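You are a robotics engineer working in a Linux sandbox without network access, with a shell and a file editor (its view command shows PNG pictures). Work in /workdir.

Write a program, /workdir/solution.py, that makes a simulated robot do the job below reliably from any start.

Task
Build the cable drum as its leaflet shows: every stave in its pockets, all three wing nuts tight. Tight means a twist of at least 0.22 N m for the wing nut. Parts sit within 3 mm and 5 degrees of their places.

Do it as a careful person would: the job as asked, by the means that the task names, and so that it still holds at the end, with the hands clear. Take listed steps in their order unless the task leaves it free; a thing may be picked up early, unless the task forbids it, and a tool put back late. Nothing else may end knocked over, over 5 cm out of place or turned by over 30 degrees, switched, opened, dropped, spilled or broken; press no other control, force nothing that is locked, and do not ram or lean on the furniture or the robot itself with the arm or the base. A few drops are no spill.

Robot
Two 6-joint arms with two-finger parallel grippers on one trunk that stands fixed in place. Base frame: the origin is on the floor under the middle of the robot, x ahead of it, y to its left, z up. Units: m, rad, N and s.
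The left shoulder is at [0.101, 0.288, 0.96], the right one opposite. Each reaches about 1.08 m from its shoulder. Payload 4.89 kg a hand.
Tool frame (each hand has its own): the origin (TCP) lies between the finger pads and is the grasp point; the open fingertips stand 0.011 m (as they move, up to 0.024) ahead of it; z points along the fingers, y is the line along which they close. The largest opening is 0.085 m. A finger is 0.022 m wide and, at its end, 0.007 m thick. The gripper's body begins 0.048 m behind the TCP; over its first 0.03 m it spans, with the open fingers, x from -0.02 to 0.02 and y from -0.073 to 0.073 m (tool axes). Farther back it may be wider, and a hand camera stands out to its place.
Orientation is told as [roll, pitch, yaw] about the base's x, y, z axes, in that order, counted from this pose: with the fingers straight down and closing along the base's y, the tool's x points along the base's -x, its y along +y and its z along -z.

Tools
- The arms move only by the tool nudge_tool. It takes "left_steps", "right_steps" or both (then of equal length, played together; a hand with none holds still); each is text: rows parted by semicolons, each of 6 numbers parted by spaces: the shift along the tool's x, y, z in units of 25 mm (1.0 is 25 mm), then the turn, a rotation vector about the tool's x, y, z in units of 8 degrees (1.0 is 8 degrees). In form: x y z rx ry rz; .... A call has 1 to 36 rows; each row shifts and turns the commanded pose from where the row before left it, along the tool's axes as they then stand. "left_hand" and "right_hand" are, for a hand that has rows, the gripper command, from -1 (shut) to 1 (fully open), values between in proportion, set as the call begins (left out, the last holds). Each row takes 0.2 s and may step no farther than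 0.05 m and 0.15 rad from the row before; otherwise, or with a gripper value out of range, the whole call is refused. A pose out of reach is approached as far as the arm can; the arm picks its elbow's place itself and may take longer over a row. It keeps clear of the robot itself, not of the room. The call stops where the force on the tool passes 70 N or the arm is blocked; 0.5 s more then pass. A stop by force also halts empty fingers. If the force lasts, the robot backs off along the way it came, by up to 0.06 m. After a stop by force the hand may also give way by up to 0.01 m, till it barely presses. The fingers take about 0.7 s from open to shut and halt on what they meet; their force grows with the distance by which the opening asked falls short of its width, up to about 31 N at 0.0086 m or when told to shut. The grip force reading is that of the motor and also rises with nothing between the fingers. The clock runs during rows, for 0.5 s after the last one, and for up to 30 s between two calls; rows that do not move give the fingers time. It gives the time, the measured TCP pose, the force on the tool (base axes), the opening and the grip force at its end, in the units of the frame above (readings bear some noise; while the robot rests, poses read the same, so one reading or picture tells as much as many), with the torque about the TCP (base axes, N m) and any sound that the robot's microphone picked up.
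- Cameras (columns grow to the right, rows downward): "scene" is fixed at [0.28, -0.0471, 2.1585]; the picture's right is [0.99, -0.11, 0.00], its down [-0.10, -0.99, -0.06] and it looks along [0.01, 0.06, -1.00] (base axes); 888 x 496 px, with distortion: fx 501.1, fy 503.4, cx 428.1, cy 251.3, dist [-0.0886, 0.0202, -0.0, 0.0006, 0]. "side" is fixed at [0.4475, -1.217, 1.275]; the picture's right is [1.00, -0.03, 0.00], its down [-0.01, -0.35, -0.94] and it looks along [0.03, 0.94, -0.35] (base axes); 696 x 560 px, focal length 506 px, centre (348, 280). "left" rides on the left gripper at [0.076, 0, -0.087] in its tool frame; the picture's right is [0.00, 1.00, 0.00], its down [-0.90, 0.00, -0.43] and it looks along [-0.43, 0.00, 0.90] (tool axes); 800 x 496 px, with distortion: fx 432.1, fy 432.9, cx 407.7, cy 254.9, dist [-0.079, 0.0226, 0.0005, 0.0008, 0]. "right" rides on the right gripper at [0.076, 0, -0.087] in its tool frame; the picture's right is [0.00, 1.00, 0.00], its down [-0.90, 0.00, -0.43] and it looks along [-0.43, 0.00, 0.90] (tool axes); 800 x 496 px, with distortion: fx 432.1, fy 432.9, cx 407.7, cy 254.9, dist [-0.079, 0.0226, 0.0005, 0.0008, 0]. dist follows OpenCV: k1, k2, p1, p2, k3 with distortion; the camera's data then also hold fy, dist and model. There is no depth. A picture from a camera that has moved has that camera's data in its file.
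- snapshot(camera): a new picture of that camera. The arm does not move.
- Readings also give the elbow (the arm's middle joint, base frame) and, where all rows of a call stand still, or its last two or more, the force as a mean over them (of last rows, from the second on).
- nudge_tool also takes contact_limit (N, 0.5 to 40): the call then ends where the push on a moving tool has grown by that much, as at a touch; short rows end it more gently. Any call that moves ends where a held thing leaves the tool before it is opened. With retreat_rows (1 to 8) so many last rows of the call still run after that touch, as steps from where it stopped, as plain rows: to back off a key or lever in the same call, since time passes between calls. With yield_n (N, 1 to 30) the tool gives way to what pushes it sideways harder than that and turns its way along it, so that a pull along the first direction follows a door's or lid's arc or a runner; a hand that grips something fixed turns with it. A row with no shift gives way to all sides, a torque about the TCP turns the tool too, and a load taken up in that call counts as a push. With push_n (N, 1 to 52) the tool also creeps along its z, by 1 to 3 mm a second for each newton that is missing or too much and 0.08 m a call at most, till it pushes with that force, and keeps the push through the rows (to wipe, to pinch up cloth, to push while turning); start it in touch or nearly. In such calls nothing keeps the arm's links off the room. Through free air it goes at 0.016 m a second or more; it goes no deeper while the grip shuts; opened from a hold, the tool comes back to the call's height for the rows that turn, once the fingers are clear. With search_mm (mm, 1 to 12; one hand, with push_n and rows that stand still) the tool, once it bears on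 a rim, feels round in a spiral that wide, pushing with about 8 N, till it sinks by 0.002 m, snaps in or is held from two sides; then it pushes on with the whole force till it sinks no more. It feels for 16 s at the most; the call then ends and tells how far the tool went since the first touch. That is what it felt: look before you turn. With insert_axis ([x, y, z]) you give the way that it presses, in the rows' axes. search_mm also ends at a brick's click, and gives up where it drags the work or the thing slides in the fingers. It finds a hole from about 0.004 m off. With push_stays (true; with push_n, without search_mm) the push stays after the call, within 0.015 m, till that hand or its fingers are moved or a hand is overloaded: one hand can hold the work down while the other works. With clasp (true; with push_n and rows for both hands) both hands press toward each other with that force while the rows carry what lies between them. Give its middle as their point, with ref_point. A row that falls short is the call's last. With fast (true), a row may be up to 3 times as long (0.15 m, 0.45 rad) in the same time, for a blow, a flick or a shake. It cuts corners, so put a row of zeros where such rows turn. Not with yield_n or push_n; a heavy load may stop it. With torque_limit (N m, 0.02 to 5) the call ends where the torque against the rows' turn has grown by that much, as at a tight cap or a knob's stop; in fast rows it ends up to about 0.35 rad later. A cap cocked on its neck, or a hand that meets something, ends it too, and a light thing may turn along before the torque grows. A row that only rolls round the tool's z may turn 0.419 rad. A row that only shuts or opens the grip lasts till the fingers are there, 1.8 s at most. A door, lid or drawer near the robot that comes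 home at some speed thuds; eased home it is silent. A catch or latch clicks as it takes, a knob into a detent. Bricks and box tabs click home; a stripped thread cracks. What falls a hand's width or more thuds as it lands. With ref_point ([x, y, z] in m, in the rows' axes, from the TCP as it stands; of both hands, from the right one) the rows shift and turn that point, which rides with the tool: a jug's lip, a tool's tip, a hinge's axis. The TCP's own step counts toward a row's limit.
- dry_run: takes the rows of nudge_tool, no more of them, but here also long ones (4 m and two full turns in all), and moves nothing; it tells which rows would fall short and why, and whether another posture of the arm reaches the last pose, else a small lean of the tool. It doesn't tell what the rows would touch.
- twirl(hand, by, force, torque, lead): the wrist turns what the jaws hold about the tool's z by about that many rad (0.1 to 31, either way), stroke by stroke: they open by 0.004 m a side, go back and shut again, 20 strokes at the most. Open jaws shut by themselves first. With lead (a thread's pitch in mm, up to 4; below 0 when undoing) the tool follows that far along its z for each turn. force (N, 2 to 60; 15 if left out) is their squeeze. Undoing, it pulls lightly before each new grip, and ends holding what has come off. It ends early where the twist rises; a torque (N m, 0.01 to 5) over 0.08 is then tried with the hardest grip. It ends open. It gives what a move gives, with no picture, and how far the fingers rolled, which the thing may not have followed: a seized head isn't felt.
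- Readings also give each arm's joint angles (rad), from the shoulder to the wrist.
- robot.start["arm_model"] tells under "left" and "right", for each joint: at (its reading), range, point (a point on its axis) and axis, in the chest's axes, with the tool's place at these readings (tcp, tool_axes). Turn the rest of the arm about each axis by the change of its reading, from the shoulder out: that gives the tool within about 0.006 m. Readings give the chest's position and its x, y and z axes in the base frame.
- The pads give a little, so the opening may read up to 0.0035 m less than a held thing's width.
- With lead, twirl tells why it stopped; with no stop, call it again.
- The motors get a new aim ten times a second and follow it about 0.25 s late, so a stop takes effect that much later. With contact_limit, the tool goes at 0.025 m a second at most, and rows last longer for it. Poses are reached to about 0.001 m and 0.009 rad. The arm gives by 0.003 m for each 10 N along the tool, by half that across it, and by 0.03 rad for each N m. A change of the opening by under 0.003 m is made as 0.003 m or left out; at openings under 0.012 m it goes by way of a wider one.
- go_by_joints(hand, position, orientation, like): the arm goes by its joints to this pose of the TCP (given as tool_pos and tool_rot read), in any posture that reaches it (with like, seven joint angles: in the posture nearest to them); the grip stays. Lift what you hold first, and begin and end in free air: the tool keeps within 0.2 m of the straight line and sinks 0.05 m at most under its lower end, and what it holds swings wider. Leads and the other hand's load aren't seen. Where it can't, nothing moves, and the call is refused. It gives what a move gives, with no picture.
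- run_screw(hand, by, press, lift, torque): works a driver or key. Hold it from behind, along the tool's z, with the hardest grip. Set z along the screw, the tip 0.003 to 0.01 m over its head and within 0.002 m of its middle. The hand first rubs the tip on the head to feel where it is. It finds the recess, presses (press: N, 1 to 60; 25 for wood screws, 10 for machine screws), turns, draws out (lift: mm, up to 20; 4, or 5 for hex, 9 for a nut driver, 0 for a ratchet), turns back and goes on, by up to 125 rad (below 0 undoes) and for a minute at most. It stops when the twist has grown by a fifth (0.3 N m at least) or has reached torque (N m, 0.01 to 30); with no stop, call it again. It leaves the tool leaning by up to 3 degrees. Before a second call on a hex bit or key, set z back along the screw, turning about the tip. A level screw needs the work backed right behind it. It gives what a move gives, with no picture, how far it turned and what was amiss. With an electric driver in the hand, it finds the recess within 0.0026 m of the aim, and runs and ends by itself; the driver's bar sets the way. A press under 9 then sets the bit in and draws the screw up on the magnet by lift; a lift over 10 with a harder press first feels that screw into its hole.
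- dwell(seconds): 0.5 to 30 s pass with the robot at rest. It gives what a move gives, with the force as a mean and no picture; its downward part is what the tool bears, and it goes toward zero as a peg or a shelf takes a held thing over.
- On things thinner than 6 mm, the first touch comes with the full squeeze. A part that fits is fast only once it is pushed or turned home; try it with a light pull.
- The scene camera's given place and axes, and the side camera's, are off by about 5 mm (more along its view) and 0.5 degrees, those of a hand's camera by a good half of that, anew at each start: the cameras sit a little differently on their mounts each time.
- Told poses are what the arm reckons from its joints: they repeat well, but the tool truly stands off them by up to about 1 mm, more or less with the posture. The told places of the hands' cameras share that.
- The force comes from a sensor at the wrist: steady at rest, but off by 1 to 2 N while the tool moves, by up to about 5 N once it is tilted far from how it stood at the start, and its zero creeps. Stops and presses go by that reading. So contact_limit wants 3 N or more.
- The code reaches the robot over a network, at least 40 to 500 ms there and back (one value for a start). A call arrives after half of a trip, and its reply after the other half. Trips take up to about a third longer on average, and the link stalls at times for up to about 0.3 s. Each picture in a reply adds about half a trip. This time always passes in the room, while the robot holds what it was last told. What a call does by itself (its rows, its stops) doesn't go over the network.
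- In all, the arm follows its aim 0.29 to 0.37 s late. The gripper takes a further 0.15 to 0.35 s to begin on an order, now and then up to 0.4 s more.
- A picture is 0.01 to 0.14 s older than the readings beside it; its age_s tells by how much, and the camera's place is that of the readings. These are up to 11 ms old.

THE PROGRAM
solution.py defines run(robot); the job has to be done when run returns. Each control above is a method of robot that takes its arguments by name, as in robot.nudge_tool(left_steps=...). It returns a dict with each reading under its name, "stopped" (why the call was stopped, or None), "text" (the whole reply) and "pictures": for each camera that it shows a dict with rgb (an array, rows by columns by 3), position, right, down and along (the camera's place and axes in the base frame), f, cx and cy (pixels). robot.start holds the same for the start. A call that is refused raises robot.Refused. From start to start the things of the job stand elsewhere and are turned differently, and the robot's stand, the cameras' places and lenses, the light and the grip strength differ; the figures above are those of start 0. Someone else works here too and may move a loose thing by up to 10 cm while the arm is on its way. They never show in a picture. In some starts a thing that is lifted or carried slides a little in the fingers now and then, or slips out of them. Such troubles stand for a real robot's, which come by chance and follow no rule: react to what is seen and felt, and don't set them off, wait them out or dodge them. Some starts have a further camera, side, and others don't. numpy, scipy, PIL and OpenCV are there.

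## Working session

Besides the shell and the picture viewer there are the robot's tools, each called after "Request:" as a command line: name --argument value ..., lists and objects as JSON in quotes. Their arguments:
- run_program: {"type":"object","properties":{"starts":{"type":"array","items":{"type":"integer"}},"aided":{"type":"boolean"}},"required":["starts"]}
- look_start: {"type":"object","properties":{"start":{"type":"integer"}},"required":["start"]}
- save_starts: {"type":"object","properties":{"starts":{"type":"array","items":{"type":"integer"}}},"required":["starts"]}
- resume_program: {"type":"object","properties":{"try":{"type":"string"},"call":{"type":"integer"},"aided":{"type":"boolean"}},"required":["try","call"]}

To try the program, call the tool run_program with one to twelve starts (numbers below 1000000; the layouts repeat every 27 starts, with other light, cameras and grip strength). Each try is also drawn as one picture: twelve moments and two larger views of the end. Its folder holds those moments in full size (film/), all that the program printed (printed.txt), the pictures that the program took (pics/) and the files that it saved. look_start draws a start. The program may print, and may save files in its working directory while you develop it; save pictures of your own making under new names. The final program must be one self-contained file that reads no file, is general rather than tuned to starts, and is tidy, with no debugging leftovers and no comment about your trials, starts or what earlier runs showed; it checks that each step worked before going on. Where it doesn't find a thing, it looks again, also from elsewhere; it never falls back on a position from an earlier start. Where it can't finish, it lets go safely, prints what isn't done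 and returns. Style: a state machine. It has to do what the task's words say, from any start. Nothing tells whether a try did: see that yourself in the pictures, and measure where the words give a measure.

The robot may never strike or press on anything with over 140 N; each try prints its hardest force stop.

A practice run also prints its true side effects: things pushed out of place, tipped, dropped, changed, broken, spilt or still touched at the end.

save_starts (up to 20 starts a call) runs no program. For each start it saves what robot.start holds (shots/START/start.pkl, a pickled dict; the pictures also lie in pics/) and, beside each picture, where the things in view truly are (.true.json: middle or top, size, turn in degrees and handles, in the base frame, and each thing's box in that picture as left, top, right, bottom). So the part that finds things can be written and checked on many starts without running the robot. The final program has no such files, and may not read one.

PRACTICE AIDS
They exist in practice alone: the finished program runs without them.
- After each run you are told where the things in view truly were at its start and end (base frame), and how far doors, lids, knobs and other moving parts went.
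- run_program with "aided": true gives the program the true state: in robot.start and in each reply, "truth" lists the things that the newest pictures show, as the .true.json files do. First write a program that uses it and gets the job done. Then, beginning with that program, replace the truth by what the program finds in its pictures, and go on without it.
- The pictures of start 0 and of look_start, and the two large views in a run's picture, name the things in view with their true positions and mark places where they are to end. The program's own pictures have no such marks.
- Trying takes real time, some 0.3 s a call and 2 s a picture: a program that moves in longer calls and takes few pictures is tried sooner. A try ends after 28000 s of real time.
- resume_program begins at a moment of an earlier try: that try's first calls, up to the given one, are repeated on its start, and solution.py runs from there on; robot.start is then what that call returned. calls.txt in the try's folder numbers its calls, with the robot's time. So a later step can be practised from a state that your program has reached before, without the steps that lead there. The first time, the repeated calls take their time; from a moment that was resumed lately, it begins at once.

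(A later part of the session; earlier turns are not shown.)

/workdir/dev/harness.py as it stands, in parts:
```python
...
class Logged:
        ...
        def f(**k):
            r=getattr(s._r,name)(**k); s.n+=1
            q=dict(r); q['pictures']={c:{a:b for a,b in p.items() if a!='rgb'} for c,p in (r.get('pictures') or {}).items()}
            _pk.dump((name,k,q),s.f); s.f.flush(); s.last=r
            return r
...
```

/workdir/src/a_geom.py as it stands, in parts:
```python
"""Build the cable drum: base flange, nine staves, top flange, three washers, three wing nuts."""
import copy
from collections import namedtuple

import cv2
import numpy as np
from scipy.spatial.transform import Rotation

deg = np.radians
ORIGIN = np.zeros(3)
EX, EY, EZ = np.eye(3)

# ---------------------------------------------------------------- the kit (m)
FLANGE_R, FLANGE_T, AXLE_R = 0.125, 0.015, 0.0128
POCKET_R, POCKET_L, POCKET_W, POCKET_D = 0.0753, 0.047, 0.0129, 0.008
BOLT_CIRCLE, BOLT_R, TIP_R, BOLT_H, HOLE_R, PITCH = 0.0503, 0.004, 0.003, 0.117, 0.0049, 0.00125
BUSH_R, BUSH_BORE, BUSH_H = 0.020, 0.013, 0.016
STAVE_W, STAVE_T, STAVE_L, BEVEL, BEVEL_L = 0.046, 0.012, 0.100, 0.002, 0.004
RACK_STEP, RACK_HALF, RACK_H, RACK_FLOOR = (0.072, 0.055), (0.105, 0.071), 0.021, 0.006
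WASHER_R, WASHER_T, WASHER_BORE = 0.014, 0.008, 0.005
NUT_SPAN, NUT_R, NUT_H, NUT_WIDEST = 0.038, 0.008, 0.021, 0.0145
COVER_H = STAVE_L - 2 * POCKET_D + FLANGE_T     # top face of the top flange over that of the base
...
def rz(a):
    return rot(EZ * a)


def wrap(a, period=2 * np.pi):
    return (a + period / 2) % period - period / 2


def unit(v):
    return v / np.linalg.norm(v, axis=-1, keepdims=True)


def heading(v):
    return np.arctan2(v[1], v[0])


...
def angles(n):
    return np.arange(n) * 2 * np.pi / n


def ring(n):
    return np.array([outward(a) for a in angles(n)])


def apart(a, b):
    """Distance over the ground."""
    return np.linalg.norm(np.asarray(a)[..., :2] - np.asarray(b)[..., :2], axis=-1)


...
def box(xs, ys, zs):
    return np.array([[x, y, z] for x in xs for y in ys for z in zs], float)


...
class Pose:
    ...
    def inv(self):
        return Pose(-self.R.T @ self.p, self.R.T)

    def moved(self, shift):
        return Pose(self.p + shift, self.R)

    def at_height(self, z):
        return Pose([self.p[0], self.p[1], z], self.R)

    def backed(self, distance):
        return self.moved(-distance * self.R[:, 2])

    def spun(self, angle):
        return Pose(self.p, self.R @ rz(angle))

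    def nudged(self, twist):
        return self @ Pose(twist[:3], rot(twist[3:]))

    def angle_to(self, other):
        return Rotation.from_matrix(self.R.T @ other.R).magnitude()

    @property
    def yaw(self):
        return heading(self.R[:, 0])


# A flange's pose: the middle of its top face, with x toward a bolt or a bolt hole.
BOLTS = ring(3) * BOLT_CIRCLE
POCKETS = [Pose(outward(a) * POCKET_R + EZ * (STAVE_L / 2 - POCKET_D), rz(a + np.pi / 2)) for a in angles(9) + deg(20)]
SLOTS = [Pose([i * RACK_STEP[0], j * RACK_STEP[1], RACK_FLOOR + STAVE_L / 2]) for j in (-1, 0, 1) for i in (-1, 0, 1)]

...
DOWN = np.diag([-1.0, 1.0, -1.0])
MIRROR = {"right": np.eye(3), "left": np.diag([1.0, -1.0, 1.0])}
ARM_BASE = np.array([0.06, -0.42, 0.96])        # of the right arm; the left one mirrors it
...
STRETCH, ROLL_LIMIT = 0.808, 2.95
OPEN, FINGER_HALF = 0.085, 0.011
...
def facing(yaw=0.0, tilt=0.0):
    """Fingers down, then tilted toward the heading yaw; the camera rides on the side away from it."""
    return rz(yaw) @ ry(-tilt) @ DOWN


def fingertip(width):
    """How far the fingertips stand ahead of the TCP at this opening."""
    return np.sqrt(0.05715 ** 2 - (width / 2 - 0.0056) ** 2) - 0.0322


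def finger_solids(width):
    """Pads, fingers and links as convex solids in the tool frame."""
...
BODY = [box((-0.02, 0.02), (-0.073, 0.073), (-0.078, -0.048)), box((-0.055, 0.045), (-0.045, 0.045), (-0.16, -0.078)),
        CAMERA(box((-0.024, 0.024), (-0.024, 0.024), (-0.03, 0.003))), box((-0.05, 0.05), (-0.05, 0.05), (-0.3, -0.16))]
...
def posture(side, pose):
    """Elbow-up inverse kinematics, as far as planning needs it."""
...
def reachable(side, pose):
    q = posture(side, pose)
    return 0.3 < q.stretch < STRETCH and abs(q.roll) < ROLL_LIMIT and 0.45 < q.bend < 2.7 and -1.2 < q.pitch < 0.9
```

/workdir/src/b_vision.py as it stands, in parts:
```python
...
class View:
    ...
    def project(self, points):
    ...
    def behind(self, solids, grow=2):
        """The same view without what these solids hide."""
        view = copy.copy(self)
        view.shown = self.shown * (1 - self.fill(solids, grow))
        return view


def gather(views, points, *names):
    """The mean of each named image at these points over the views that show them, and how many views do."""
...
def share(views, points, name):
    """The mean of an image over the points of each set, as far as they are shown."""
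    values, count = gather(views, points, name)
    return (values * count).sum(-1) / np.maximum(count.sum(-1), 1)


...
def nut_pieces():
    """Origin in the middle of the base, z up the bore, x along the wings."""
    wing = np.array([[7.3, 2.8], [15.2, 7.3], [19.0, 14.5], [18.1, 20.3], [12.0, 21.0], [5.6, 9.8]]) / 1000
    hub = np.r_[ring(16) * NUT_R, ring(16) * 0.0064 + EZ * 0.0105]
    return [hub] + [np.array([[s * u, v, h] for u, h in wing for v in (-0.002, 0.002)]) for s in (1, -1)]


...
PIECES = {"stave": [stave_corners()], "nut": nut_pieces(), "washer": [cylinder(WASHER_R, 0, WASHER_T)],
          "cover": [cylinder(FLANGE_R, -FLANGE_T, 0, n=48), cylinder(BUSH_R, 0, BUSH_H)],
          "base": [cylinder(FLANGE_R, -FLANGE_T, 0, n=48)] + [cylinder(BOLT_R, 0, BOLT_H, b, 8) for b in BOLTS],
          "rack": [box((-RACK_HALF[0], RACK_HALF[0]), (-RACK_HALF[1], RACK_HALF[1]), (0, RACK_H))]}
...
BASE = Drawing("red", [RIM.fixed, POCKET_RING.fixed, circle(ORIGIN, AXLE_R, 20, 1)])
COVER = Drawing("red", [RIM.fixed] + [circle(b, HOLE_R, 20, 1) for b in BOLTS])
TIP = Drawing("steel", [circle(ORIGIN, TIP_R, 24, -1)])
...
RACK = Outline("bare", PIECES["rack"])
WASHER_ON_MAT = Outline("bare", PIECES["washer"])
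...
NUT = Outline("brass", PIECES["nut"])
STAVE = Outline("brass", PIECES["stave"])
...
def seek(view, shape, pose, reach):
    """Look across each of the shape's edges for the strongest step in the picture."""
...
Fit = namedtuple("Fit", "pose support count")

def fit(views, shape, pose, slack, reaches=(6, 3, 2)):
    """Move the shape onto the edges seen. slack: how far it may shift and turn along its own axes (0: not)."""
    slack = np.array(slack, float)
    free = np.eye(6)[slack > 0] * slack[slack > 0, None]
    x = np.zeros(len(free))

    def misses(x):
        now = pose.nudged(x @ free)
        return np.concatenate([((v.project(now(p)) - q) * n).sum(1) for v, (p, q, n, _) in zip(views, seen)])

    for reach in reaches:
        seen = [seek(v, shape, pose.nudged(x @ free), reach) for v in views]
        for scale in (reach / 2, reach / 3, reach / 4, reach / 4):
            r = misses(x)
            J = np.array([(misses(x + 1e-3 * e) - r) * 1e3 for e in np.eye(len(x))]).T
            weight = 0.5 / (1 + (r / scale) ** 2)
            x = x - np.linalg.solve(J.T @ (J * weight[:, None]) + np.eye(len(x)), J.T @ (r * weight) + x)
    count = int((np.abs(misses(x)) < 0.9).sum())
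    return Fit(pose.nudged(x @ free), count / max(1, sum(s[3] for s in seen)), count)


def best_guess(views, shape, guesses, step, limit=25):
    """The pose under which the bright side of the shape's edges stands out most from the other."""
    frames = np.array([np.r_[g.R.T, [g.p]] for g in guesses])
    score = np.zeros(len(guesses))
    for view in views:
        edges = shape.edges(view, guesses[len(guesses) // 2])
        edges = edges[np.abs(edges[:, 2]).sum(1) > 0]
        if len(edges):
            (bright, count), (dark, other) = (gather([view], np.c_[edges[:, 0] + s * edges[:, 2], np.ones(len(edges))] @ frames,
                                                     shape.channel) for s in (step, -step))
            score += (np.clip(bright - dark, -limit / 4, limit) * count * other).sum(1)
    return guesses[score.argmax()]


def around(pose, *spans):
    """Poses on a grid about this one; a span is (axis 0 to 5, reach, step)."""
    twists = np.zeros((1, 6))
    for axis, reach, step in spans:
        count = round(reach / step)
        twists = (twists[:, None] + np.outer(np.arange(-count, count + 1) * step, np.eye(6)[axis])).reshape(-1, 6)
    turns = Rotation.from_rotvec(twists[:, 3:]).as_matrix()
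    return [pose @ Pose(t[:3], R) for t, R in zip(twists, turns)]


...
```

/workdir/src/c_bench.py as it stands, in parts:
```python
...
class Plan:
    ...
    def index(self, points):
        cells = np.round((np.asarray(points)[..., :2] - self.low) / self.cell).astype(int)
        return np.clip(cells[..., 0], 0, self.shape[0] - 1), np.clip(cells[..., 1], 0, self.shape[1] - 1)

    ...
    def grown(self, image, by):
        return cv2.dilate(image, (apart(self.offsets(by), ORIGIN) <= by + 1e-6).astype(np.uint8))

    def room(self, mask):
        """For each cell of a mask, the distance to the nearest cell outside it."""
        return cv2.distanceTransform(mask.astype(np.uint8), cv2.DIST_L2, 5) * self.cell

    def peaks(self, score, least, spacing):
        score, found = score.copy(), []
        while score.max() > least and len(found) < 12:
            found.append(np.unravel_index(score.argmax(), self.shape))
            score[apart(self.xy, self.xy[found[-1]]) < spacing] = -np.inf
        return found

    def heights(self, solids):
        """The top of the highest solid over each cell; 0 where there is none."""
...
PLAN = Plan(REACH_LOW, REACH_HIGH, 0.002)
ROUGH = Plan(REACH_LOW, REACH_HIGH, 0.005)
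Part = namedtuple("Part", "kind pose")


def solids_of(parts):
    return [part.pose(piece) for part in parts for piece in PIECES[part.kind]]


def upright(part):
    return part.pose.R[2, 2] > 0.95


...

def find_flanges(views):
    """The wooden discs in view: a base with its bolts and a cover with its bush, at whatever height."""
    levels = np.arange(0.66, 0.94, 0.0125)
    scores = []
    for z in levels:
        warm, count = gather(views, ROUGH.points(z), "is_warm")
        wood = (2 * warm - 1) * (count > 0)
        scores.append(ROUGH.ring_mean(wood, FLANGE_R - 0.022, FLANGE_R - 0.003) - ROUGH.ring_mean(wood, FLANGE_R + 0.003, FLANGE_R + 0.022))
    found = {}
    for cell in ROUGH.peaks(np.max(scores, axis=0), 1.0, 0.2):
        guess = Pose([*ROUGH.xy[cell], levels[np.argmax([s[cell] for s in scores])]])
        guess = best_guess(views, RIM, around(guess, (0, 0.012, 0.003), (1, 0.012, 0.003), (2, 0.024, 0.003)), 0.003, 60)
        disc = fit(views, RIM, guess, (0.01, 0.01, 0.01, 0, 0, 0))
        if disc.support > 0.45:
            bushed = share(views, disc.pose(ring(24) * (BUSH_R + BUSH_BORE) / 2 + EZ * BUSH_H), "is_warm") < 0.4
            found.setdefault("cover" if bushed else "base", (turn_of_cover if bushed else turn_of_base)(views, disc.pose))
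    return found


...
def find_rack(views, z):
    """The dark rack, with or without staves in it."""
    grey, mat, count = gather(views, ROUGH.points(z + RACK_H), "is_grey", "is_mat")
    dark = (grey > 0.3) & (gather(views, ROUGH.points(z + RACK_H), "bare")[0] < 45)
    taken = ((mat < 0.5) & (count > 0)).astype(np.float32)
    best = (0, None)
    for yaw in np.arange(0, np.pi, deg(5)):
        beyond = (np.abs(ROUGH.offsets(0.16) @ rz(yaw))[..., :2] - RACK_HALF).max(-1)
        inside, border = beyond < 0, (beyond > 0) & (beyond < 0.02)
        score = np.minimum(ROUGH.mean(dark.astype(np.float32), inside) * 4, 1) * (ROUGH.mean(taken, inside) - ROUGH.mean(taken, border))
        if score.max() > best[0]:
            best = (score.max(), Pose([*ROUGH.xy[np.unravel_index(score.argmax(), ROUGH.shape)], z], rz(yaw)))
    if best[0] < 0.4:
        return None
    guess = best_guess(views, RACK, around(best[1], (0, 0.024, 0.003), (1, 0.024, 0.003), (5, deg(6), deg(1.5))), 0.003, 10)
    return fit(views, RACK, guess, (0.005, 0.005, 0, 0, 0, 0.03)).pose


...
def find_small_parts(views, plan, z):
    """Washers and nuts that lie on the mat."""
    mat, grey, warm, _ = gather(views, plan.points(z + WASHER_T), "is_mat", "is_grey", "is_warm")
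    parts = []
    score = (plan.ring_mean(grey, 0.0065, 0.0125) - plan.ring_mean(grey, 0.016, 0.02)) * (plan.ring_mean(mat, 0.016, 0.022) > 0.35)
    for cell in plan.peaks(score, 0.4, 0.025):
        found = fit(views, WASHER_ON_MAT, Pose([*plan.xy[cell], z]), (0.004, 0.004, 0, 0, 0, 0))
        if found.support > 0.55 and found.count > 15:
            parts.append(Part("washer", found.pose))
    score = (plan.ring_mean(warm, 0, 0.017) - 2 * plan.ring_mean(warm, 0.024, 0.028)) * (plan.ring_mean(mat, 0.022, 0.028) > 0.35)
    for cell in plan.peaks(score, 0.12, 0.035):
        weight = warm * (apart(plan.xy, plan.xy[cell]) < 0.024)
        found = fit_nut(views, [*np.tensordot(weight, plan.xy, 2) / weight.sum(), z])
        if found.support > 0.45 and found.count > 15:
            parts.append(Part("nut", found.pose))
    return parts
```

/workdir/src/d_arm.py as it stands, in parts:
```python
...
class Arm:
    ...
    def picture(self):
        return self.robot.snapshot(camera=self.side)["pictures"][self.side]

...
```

```bash
cd /workdir && tail -12 runs/008_start0/printed.txt | cut -c1-200 && python3 - <<'E'
p='src/a_geom.py';s=open(p).read()
s=s.replace('''from collections import namedtuple

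import cv2
import numpy as np
from scipy.spatial.transform import Rotation
''','''from collections import namedtuple
from enum import Enum, auto

import cv2
import numpy as np
from scipy.spatial import ConvexHull
from scipy.spatial.transform import Rotation
''')
s=s.replace('''EX, EY, EZ = np.eye(3)
''','''EX, EY, EZ = np.eye(3)
LEVEL = EX + EY


class Trouble(Exception):
    """A step went wrong; the message says how."""

''')
s=s.replace('''    def backed(self, distance):
        return self.moved(-distance * self.R[:, 2])

''','''    def raised(self, by):
        return self.moved(EZ * by)

''')
s=s.replace('''    @property
    def yaw(self):
        return heading(self.R[:, 0])
''','''    @property
    def yaw(self):
        return heading(self.R[:, 0])

    @property
    def lean(self):
        """Angle of the z axis to the vertical, whichever way it points."""
        return np.arccos(min(1.0, abs(self.R[2, 2])))
''')
s=s.replace('''SLOTS = [''','''SLOTS = [''')
s+='''

def drawn_in(side, pose):
    """The pose, drawn toward the arm's base as far as its reach demands."""
    inward = unit((MIRROR[side] @ ARM_BASE - pose.p) * LEVEL)
    for _ in range(5):
        excess = posture(side, pose).stretch - STRETCH
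        if excess < 0:
            break
        pose = pose.moved(inward * (excess + 0.001))
    return pose


def distance_from(side, points):
    return apart(points, MIRROR[side] @ ARM_BASE)


def sides_by_distance(point):
    return sorted(MIRROR, key=lambda side: distance_from(side, point))
'''
open(p,'w').write(s)

p='src/b_vision.py';s=open(p).read()
s=s.replace("[[7.3, 2.8], [15.2, 7.3], [19.0, 14.5], [18.1, 20.3], [12.0, 21.0], [5.6, 9.8]]","[[7.1, 3.0], [14.9, 7.4], [19.0, 14.3], [18.1, 20.1], [12.2, 21.2], [5.2, 10.0]]")
s=s.replace("hub = np.r_[ring(16) * NUT_R, ring(16) * 0.0064 + EZ * 0.0105]","hub = np.r_[ring(16) * 0.0086, ring(16) * 0.0072 + EZ * 0.0102]")
s=s.replace("for v in (-0.002, 0.002)]","for v in (-0.0022, 0.0022)]")
old=s[s.index('def fit(views'):s.index('def best_guess')]
new='''def fit(views, shape, pose, slack, reaches=(6, 3, 2), frame=None):
    """Move the shape onto the edges seen. slack: how far it may shift and turn along the frame's axes (0: not)."""
    slack = np.array(slack, float)
    free = np.eye(6)[slack > 0] * slack[slack > 0, None]
    x = np.zeros(len(free))
    frame = frame or pose
    within = frame.inv() @ pose

    def placed(x):
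        return frame.nudged(x @ free) @ within

    def misses(x):
        now = placed(x)
        return np.concatenate([((v.project(now(p)) - q) * n).sum(1) for v, (p, q, n, _) in zip(views, seen)])

    for reach in reaches:
        seen = [seek(v, shape, placed(x), reach) for v in views]
        for scale in (reach / 2, reach / 3, reach / 4, reach / 4):
            r = misses(x)
            J = np.array([(misses(x + 1e-3 * e) - r) * 1e3 for e in np.eye(len(x))]).T
            weight = 0.5 / (1 + (r / scale) ** 2)
            x = x - np.linalg.solve(J.T @ (J * weight[:, None]) + np.eye(len(x)), J.T @ (r * weight) + x)
    count = int((np.abs(misses(x)) < 0.9).sum())
    return Fit(placed(x), count / max(1, sum(s[3] for s in seen)), count)


def in_colour(shape):
    """The same shape, sought by any step in colour: sharper, but only for a close start."""
    shape = copy.copy(shape)
    shape.channel = "colour"
    return shape


def track(views, shape, pose, slack, frame=None):
    """A fit from a start that is a few pixels off at the most."""
    rough = fit(views, shape, pose, slack, (5, 3), frame)
    return fit(views, in_colour(shape), rough.pose, np.array(slack) / 2, (2,), rough.pose @ pose.inv() @ (frame or pose))


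'''
s=s.replace(old,new)
s=s.replace('''def around(pose, *spans):
    """Poses on a grid about this one; a span is (axis 0 to 5, reach, step)."""
''','''def around(pose, *spans, frame=None):
    """Poses on a grid about this one; a span is (axis of the frame, 0 to 5; reach; step)."""
    frame = frame or pose
    within = frame.inv() @ pose
''')
s=s.replace("return [pose @ Pose(t[:3], R) for t, R in zip(twists, turns)]","return [frame @ Pose(t[:3], R) @ within for t, R in zip(twists, turns)]")
open(p,'w').write(s)

p='src/c_bench.py';s=open(p).read()
s=s.replace('''Part = namedtuple("Part", "kind pose")
''','''

class Part:
    def __init__(self, kind, pose):
        self.kind, self.pose = kind, pose

    @property
    def upright(self):
        return self.pose.lean < 0.3

    @property
    def middle(self):
        return self.pose(EZ * {"nut": NUT_H / 2, "washer": WASHER_T / 2}.get(self.kind, 0))

    @property
    def corners(self):
        return self.pose(np.concatenate(PIECES[self.kind]))
''')
s=s[:s.index('def upright(part)')]+s[s.index('def find_flanges'):]
s=s.replace('''        found = fit(views, WASHER_ON_MAT, Pose([*plan.xy[cell], z]), (0.004, 0.004, 0, 0, 0, 0))
        if found.support > 0.55 and found.count > 15:
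            parts.append(Part("washer", found.pose))
''','''        found = max((fit([view], WASHER_ON_MAT, Pose([*plan.xy[cell], z]), (0.004, 0.004, 0, 0, 0, 0)) for view in views),
                    key=lambda f: f.count * f.support)
        if found.support > 0.7 and found.count > 10:
            parts.append(Part("washer", found.pose))
''')
s=s.replace("    return fit(views, RACK, guess, (0.005, 0.005, 0, 0, 0, 0.03)).pose","    return fit([v.behind(solids_of(Part(\"stave\", guess @ slot) for slot in SLOTS)) for v in views], RACK, guess, (0.005, 0.005, 0, 0, 0, 0.03)).pose")
open(p,'w').write(s)
E
cat > src/d_world.py <<'E'


# ---------------------------------------------------------------- what is known of the bench
ON_PLANE = np.array([0.004, 0.004, 0, 0, 0, 0.05])


class Bench:
    """Where the things are and how far the work has come."""

    def __init__(self):
        self.z, self.z_felt = None, False
        self.base = self.cover = self.rack = None
        self.loose = []                     # staves, washers and nuts that are not built in yet
        self.table = self.clutter = None    # maps: the bench top, and the heights of things unknown
        self.filled = set()                 # pockets with a stave
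        self.covered = False
        self.washered, self.nutted, self.tight = set(), set(), set()    # bolts

    def pocket(self, index):
        return self.base.pose @ POCKETS[index]

    def on_bolt(self, index, height=0.0):
        """A pose on a bolt's axis, so high over the top flange."""
        return self.base.pose @ Pose(BOLTS[index] + EZ * (COVER_H + height))

    def spare(self, *kinds):
        return [part for part in self.loose if part.kind in kinds]

    def seated(self):
        return [Part("stave", self.pocket(i)) for i in self.filled]

    def parts(self):
        built = [Part("washer", self.on_bolt(i)) for i in self.washered]
        built += [Part("nut", self.on_bolt(i, WASHER_T)) for i in self.nutted]
        return [p for p in (self.base, self.cover, self.rack) if p] + self.seated() + built + self.loose

    def height_for(self, hang=0.0):
        """How high the TCP travels, with so much hanging under it."""
        return self.z + FLANGE_T + BOLT_H + 0.015 + max(hang, 0.05)

    def update(self, views):
        """Take in a survey."""
        self.update_flanges(views)
        views = [v.behind(solids_of([self.base, self.cover] + self.seated())) for v in views]
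        rack = find_rack(views, self.z)
        if rack is None:
            raise Trouble("the stave rack is not in sight")
        self.rack = Part("rack", rack)
        self.loose = [Part("stave", rack @ slot) for slot in SLOTS if stave_stands(views, rack @ slot)]
        views = [v.behind(solids_of([self.rack] + self.loose)) for v in views]
        self.loose += find_small_parts(views, PLAN, self.z)
        self.update_maps(views)

    def update_flanges(self, views):
        found = find_flanges(views)
        if "cover" not in found or not (self.covered or "base" in found):
            raise Trouble("a flange is not in sight")
        if self.covered:
            self.move_drum(found["cover"].raised(-COVER_H))
            return
        if not self.z_felt:
            self.z = found["base"].p[2] - FLANGE_T
        self.cover = Part("cover", fit(views, COVER, found["cover"], (0.003, 0.003, 0.003, 0, 0, 0.03), (3, 2)).pose)
        if self.filled:
            self.base.pose = Pose(found["base"].at_height(self.z + FLANGE_T).p, self.base.pose.R)
        else:
            self.base = Part("base", found["base"].at_height(self.z + FLANGE_T))
        self.refit_base(views)

    def move_drum(self, pose):
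        """Follow the drum to where it is seen, keeping the numbers of its bolts and pockets."""
        turn = wrap(pose.yaw - self.base.pose.yaw, deg(120))
        self.base.pose = Pose([*pose.p[:2], self.z + FLANGE_T], self.base.pose.R @ rz(turn))
        if self.covered:
            self.cover.pose = self.base.pose.raised(COVER_H)

    def refit_base(self, views, hiding=()):
        bolts = [self.base.pose(piece) for piece in PIECES["base"][1:]]
        views = [v.behind(bolts + solids_of(self.seated() + list(hiding))) for v in views]
        found = fit(views, BASE, self.base.pose, ON_PLANE, (9, 5, 2))
        if found.support < 0.35 or found.count < 40:
            raise Trouble("the base flange is not where it was")
        self.move_drum(found.pose)

    def update_maps(self, views):
        """Whatever is on the bench and is neither mat nor a known part is taken to rise steeply from its edge."""
        mat = gather(views, PLAN.points(self.z), "is_mat")[0] > 0.45
        known = PLAN.grown(PLAN.heights(solids_of(self.parts())), 0.006) > 0
        _, labels = cv2.connectedComponents(((PLAN.room(mat | known) > 0.012)).astype(np.uint8))
        top = PLAN.grown((labels == labels[PLAN.index(self.base.pose.p)]).astype(np.uint8), 0.012)
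        self.table = cv2.fillConvexPoly(np.zeros_like(top), cv2.convexHull(cv2.findNonZero(top)), 1) > 0
        unknown = (PLAN.room(self.table) > 0.01) & ~mat & ~known
        unknown &= PLAN.grown((PLAN.room(unknown) > 0.005).astype(np.uint8), 0.008) > 0
        self.clutter = unknown * (self.z + np.minimum(0.01 + 2 * PLAN.room(~(mat | known)), 0.28)).astype(np.float32)

    def refit(self, part, view):
        """Find a part that rests on the bench or in the rack again, close to where it was."""
        shape = {"stave": STAVE, "nut": NUT, "washer": WASHER_ON_MAT, "cover": COVER}[part.kind]
        nearer = [p for p in self.loose if p is not part and apart(p.middle, view.camera.p) < apart(part.middle, view.camera.p)]
        views = [view.behind(solids_of(nearer + [self.rack] * (part.kind == "stave")) if part.kind != "stave" else solids_of(nearer))]
        frame = Pose(part.middle)
        guess = best_guess(views, shape, around(part.pose, (0, 0.005, 0.001), (1, 0.005, 0.001), frame=frame), 0.001)
        found = track(views, shape, guess, ON_PLANE * (1, 1, 0, 0, 0, part.kind != "washer"), frame)
        if found.support < 0.45 or found.count < 10:
            raise Trouble(f"the {part.kind} is not where it was")
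        return found.pose

    def find_tip(self, index, view):
        """Where a bolt's axis meets the top flange, from the bolt's tip in a close picture."""
        tip = self.on_bolt(index, BOLT_H - COVER_H)
        guess = best_guess([view], TIP, around(tip, (0, 0.004, 0.0004), (1, 0.004, 0.0004)), 0.0006)
        found = track([view], TIP, guess, (0.002, 0.002, 0, 0, 0, 0))
        return (found.pose if found.support > 0.4 else tip).raised(COVER_H - BOLT_H)

    def refit_drum(self, view):
        """Follow the closed drum by its top flange."""
        views = [view.behind(solids_of(p for p in self.parts() if p.kind in ("washer", "nut")))]
        found = fit(views, COVER, self.cover.pose, ON_PLANE * (1, 1, 0, 0, 0, 0.2), (9, 5, 2))
        if found.support < 0.35 or found.count < 15:
            raise Trouble("the top flange does not sit on the drum")
        self.move_drum(found.pose)


def stave_stands(views, pose):
    """A stave that is there leaves no line of sight through its upper end."""
    return share(views, pose(box((-0.015, 0, 0.015), (0,), (0.025, 0.035, 0.045))), "is_warm") > 0.85
E
cat > src/e_plan.py <<'E'


# ---------------------------------------------------------------- planning grasps and places
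def skin(solids, spacing):
    """Points all over the faces of convex solids."""
    points = []
    for corners in solids:
        for a, b, c in corners[ConvexHull(corners).simplices]:
            n = int(max(np.linalg.norm(b - a), np.linalg.norm(c - a)) / spacing) + 1
            points += [a + (b - a) * i / n + (c - a) * j / n for i in range(n + 1) for j in range(n + 1 - i)]
    points = np.array(points)
    return points[np.unique(np.round(points / spacing * 1.5), axis=0, return_index=True)[1]]


BODY_SKIN = skin(BODY, 0.01)
WRIST_SKIN = 0.065 * np.concatenate([ring(12) * np.cos(a) - EZ * np.sin(a) for a in deg([0, 25, 50, 80])])
MARGINS = (0.008, 0.004, 0.0015)
HOVER = 0.045
Grasp = namedtuple("Grasp", "tool width opening")
Transfer = namedtuple("Transfer", "side part grasp goal")


@functools.lru_cache(maxsize=None)
def finger_skin(opening):
    return skin(finger_solids(opening), 0.004)


def hover(side, pose):
    return drawn_in(side, pose.raised(HOVER))


class Terrain:
    """The heights that a hand has to stay above."""

    def __init__(self, bench, without=None, reserved=()):
        self.bench = bench
        self.things = np.maximum(bench.clutter, PLAN.heights(solids_of(p for p in bench.parts() if p is not without) + list(reserved)))
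        sides = PLAN.xy[bench.table][:, 1]
        beside = (PLAN.xy[..., 1] > sides.max() + 0.13) | (PLAN.xy[..., 1] < sides.min() - 0.13)
        ground = np.where(beside, 2.0, bench.z * PLAN.grown(bench.table.astype(np.uint8), 0.01))
        self.tops = {m: np.maximum(ground, PLAN.grown(self.things, m) + m) for m in MARGINS}

    def clears(self, side, pose, opening, margin):
        wrists = (posture(side, pose).wrists[:, None] + WRIST_SKIN).reshape(-1, 3)
        points = np.r_[pose(finger_skin(round(opening, 3))), pose(BODY_SKIN) - EZ * 0.01, wrists]
        return (points[:, 2] > self.tops[margin][PLAN.index(points)] - 0.0015).all()

    def admits(self, side, pose, opening, margin):
        """Whether the hand can come down to this pose and leave it again."""
        if not reachable(side, pose):
            return False
        low, high = hover(side, pose), drawn_in(side, pose.at_height(max(pose.p[2] + HOVER, self.bench.height_for())))
        way = [pose, low, high] + [low.moved((end.p - low.p) * t) for end in (pose, high) for t in (0.3, 0.6)]
        if apart(high.p, pose.p) < 1e-6:
            way = way[:1]
        return reachable(side, high) and all(self.clears(side, p, opening, margin) for p in way)

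    def spots(self, side, near, radius):
        """Free places on the mat within easy reach, the best first."""
        low = PLAN.room((self.things == 0) & self.bench.table)
        tall = PLAN.room(self.things < self.bench.z + 0.05)
        cost = apart(PLAN.xy, near) - 4 * np.minimum(low, radius + 0.04) - 2 * np.minimum(tall, 0.14)
        suits = (low > radius + 0.014) & (tall > 0.08) & (distance_from(side, PLAN.xy) < 0.82)
        return [np.array([*PLAN.xy[cell], self.bench.z]) for cell in PLAN.peaks(np.where(suits, 2 - cost, 0), 0, 0.04)]


def low_grasp(point, yaw, tilt, width, play=0.012):
    """Take a point between the pads so that their lowest corner is 7 mm under it."""
    inset = np.interp(abs(tilt), deg([0, 30, 45, 60]), [FINGER_HALF, 0.007, 0.00535, 0.00406])
    back = (0.007 - inset * np.sin(abs(tilt))) / np.cos(tilt)
    R = facing(yaw, tilt)
    return Grasp(Pose(point - R @ (np.sign(tilt) * (FINGER_HALF - inset), 0, fingertip(width) - back), R), width, width + play)


def fitting_grasps(part):
    """Grasps from straight above, in which an upright part can be built in."""
    if not part.upright:
        return []
    if part.kind == "stave":
        return [Grasp(part.pose @ Pose(EZ * STAVE_L / 2, rz(a) @ DOWN), STAVE_T, 0.03) for a in angles(2)]
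    if part.kind == "nut":
        return [low_grasp(part.pose.p + EZ * 0.0115, part.pose.yaw + np.pi / 2 + a, 0, NUT_SPAN) for a in angles(2)]
    if part.kind == "cover":
        return [low_grasp(part.pose.p + EZ * 0.0095, a, 0, 2 * BUSH_R, 0.02) for a in deg([0, 30, -30])]
    return [low_grasp(part.pose.p + EZ * WASHER_T, a, 0, 2 * WASHER_R) for a in angles(12)]


def carrying_grasps(part, z):
    """Any grasps of a part on the mat, the safest first."""
    if part.kind == "washer":
        return [low_grasp(part.pose.p + EZ * WASHER_T, a, deg(t), 2 * WASHER_R) for t in (0, -15, -25, -35, -45, 20, -55) for a in angles(18)]
    point, yaw = part.pose(EZ * NUT_WIDEST), part.pose.yaw + np.pi / 2
    if not part.upright:
        point[2] = z + NUT_R
    grasps = [low_grasp(point, yaw + a, deg(t), NUT_SPAN) for t in (0, -50, -60, 30, 40, -15, 15, -30, -40) for a in angles(2)]
    grasps += [g._replace(tool=g.tool @ Pose(EX * shift), opening=NUT_SPAN + 0.007) for g in grasps[:2] for shift in (0, 0.006, -0.006)]
    if not part.upright:
        point = np.array([*part.middle[:2], z + NUT_R])
        grasps += [low_grasp(point, part.pose.yaw + a, deg(t), NUT_H) for t in (0, -20, 20, -40) for a in angles(2)]
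    return grasps


def plan_pick(bench, parts, arms):
    """The best of these parts to build in as it stands, with hand and grasp; None if there is none."""
    for margin in MARGINS[:2]:
        for part in parts:
            terrain = Terrain(bench, part)
            for side in sides_by_distance(part.middle):
                grasps = [g for g in fitting_grasps(part) if terrain.admits(side, g.tool, g.opening, margin)]
                if grasps:
                    roll = posture(side, arms[side].pose).roll
                    return Transfer(side, part, min(grasps, key=lambda g: abs(posture(side, g.tool).roll - roll)), None)
    return None


def plan_staging(bench, part, reserved=()):
    """How to bring a part to a free spot: standing it up if that can be done in one go, else as it lies."""
    terrain, ahead = Terrain(bench, part), Terrain(bench, part, reserved)
    spots = {side: ahead.spots(side, part.middle, 0.02) for side in MIRROR}

    def rights(side, part, grasp, margin):
        turned = part.pose.inv() @ grasp.tool
        return turned.R[2, 2] < -0.45 and turned.R[2, 0] > -0.7

    def handy(side, part):
        """Whether the next step can be taken with the part in this pose."""
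        grasps = fitting_grasps(part) or [g for g in carrying_grasps(part, bench.z) if rights(side, part, g, 0)]
        return any(ahead.admits(side, g.tool, g.opening, MARGINS[0]) for g in grasps)

    for margin, stand_up in ((MARGINS[0], True), (MARGINS[1], True), (MARGINS[0], False), (MARGINS[1], False), (MARGINS[2], False)):
        for side in sides_by_distance(part.middle):
            for grasp in carrying_grasps(part, bench.z):
                if stand_up and not rights(side, part, grasp, margin) or not terrain.admits(side, grasp.tool, grasp.opening, margin):
                    continue
                held = grasp.tool.inv() @ part.pose
                attitude = Pose() if stand_up else part.pose.moved(-part.middle * LEVEL - EZ * bench.z)
                for spot in spots[side]:
                    goals = [Pose(spot, rz(a)) @ attitude for a in angles(16)]
                    for goal in sorted(goals, key=lambda g: awkwardness(side, g @ held.inv(), grasp.tool)):
                        if terrain.admits(side, goal @ held.inv(), grasp.opening, MARGINS[0]) and handy(side, Part(part.kind, goal)):
                            return Transfer(side, part, grasp, goal)
    return None


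def awkwardness(side, pose, before):
    q = posture(side, pose)
    return abs(q.roll - posture(side, before).roll) + 2 * abs(q.bend - np.pi / 2) + 2 * max(q.pitch, 0)


def building_site(bench):
    """Where to drag the base so that the hands reach all round it; None if it stands well."""
    others = np.maximum(bench.clutter, PLAN.heights(solids_of([bench.cover, bench.rack])))
    shortfall = np.max([distance_from(sides_by_distance(bench.rack.middle)[0], PLAN.xy) - 0.8,
                        *(distance_from(side, PLAN.xy) - 0.85 for side in MIRROR),
                        FLANGE_R - 0.006 - PLAN.room(bench.table), FLANGE_R + 0.008 - PLAN.room(others == 0)], axis=0)
    if shortfall[PLAN.index(bench.base.middle)] <= max(0, shortfall.min() + 0.006):
        return None
    cost = np.maximum(shortfall, -0.014) + 0.02 * apart(PLAN.xy, bench.base.middle)
    return np.array([*PLAN.xy[np.unravel_index(cost.argmin(), PLAN.shape)], bench.base.middle[2]])


def drag_path(base, bolt, site):
    """The base's poses as it is dragged by a bolt: it slides along and turns after the bolt."""
    count = int(np.ceil(apart(base.p, site) / 0.014))
    step, poses = (site - base.p) / count, [base]
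    for _ in range(count):
        poses.append(poses[-1].moved(step).spun(np.cross(poses[-1].R @ bolt, step)[2] / 0.088 ** 2))
    return poses


def plan_drag(bench, site):
    """Hand, bolt and grasp with which to drag the base to the site."""
    base, terrain = bench.base.pose, Terrain(bench, bench.base)
    for tilt in deg([0, 15, 30]):
        for bolt in sorted(BOLTS, key=lambda b: apart(base(b), site))[:2]:
            for side in sides_by_distance(base(bolt)):
                yaws = sorted(angles(12), key=lambda a: abs(np.cos(a - heading(site - base.p))) + abs(wrap(a)) / 4)
                for yaw in yaws:
                    tool = Pose(base(bolt + EZ * (BOLT_H - 0.022)), facing(yaw, -tilt))
                    ends = [tool, tool.moved(drag_path(base, bolt, site)[-1](bolt) - base(bolt))]
                    if all(terrain.admits(side, end, 0.03, MARGINS[0]) for end in ends):
                        return side, bolt, tool.R
    raise Trouble("no hand can get at the base flange")
E
sed -i 's/^import copy$/import copy\nimport functools/' src/a_geom.py
git mv -k src/d_arm.py src/f_arm.py 2>/dev/null || mv src/d_arm.py src/f_arm.py; ls src
```

```text
step [712.2  31.1 895.8] [0.002, -0.002, -1.97] F [-0.8, 0.7, -3.5] T [-0.06, 0.01, 0.14] w 0.038 30.6 t 457.5 None
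step [712.2  31.1 895.8] [0.001, -0.001, -2.004] F [-0.8, 0.6, -3.0] T [-0.05, 0.03, 0.13] w 0.038 31.0 t 458.5 None
step [712.2  31.1 895.8] [0.002, -0.002, -2.047] F [0.0, 0.7, -3.5] T [-0.09, 0.17, 0.16] w 0.038 30.9 t 459.6 None
step [712.2  31.1 895.7] [0.002, -0.002, -2.082] F [-0.6, 0.5, -3.5] T [-0.06, 0.01, 0.18] w 0.038 30.7 t 460.6 None
step [712.1  31.1 895.7] [0.001, 0.0, -2.126] F [1.1, -0.1, -3.8] T [-0.01, 0.27, 0.16] w 0.038 30.8 t 461.7 None
step [712.1  31.1 895.7] [0.004, 0.0, -2.163] F [0.5, 0.2, -4.3] T [-0.05, 0.07, 0.19] w 0.038 30.2 t 462.8 None
step [712.1  31.1 895.7] [0.003, 0.0, -2.204] F [0.0, 0.5, -4.3] T [-0.09, 0.06, 0.17] w 0.038 31.3 t 463.8 None
step [712.1  31.2 895.7] [0.003, 0.0, -2.248] F [-0.4, 0.8, -3.9] T [-0.14, 0.05, 0.19] w 0.038 30.7 t 464.9 None
step [712.1  31.2 895.7] [0.004, 0.0, -2.283] F [0.4, 0.6, -4.4] T [-0.11, 0.05, 0.18] w 0.038 31.1 t 466.0 None
step [712.1  31.2 895.7] [0.003, -0.002, -2.327] F [-0.5, 0.6, -3.4] T [-0.05, 0.01, 0.22] w 0.038 30.5 t 467.0 None
step [712.1  31.3 895.7] [0.004, -0.002, -2.365] F [0.0, 1.0, -3.4] T [-0.17, 0.01, 0.22] w 0.038 31.3 t 468.1 None
 [711.8  31.1 896.7] [0.004, -0.003, -2.375] F [0.4, 0.0, -1.0] T [0.0, 0.05, 0.0] w 0.0476 0.0 t 470.3 None
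a_geom.py
b_vision.py
c_bench.py
d_world.py
e_plan.py
f_arm.py
```

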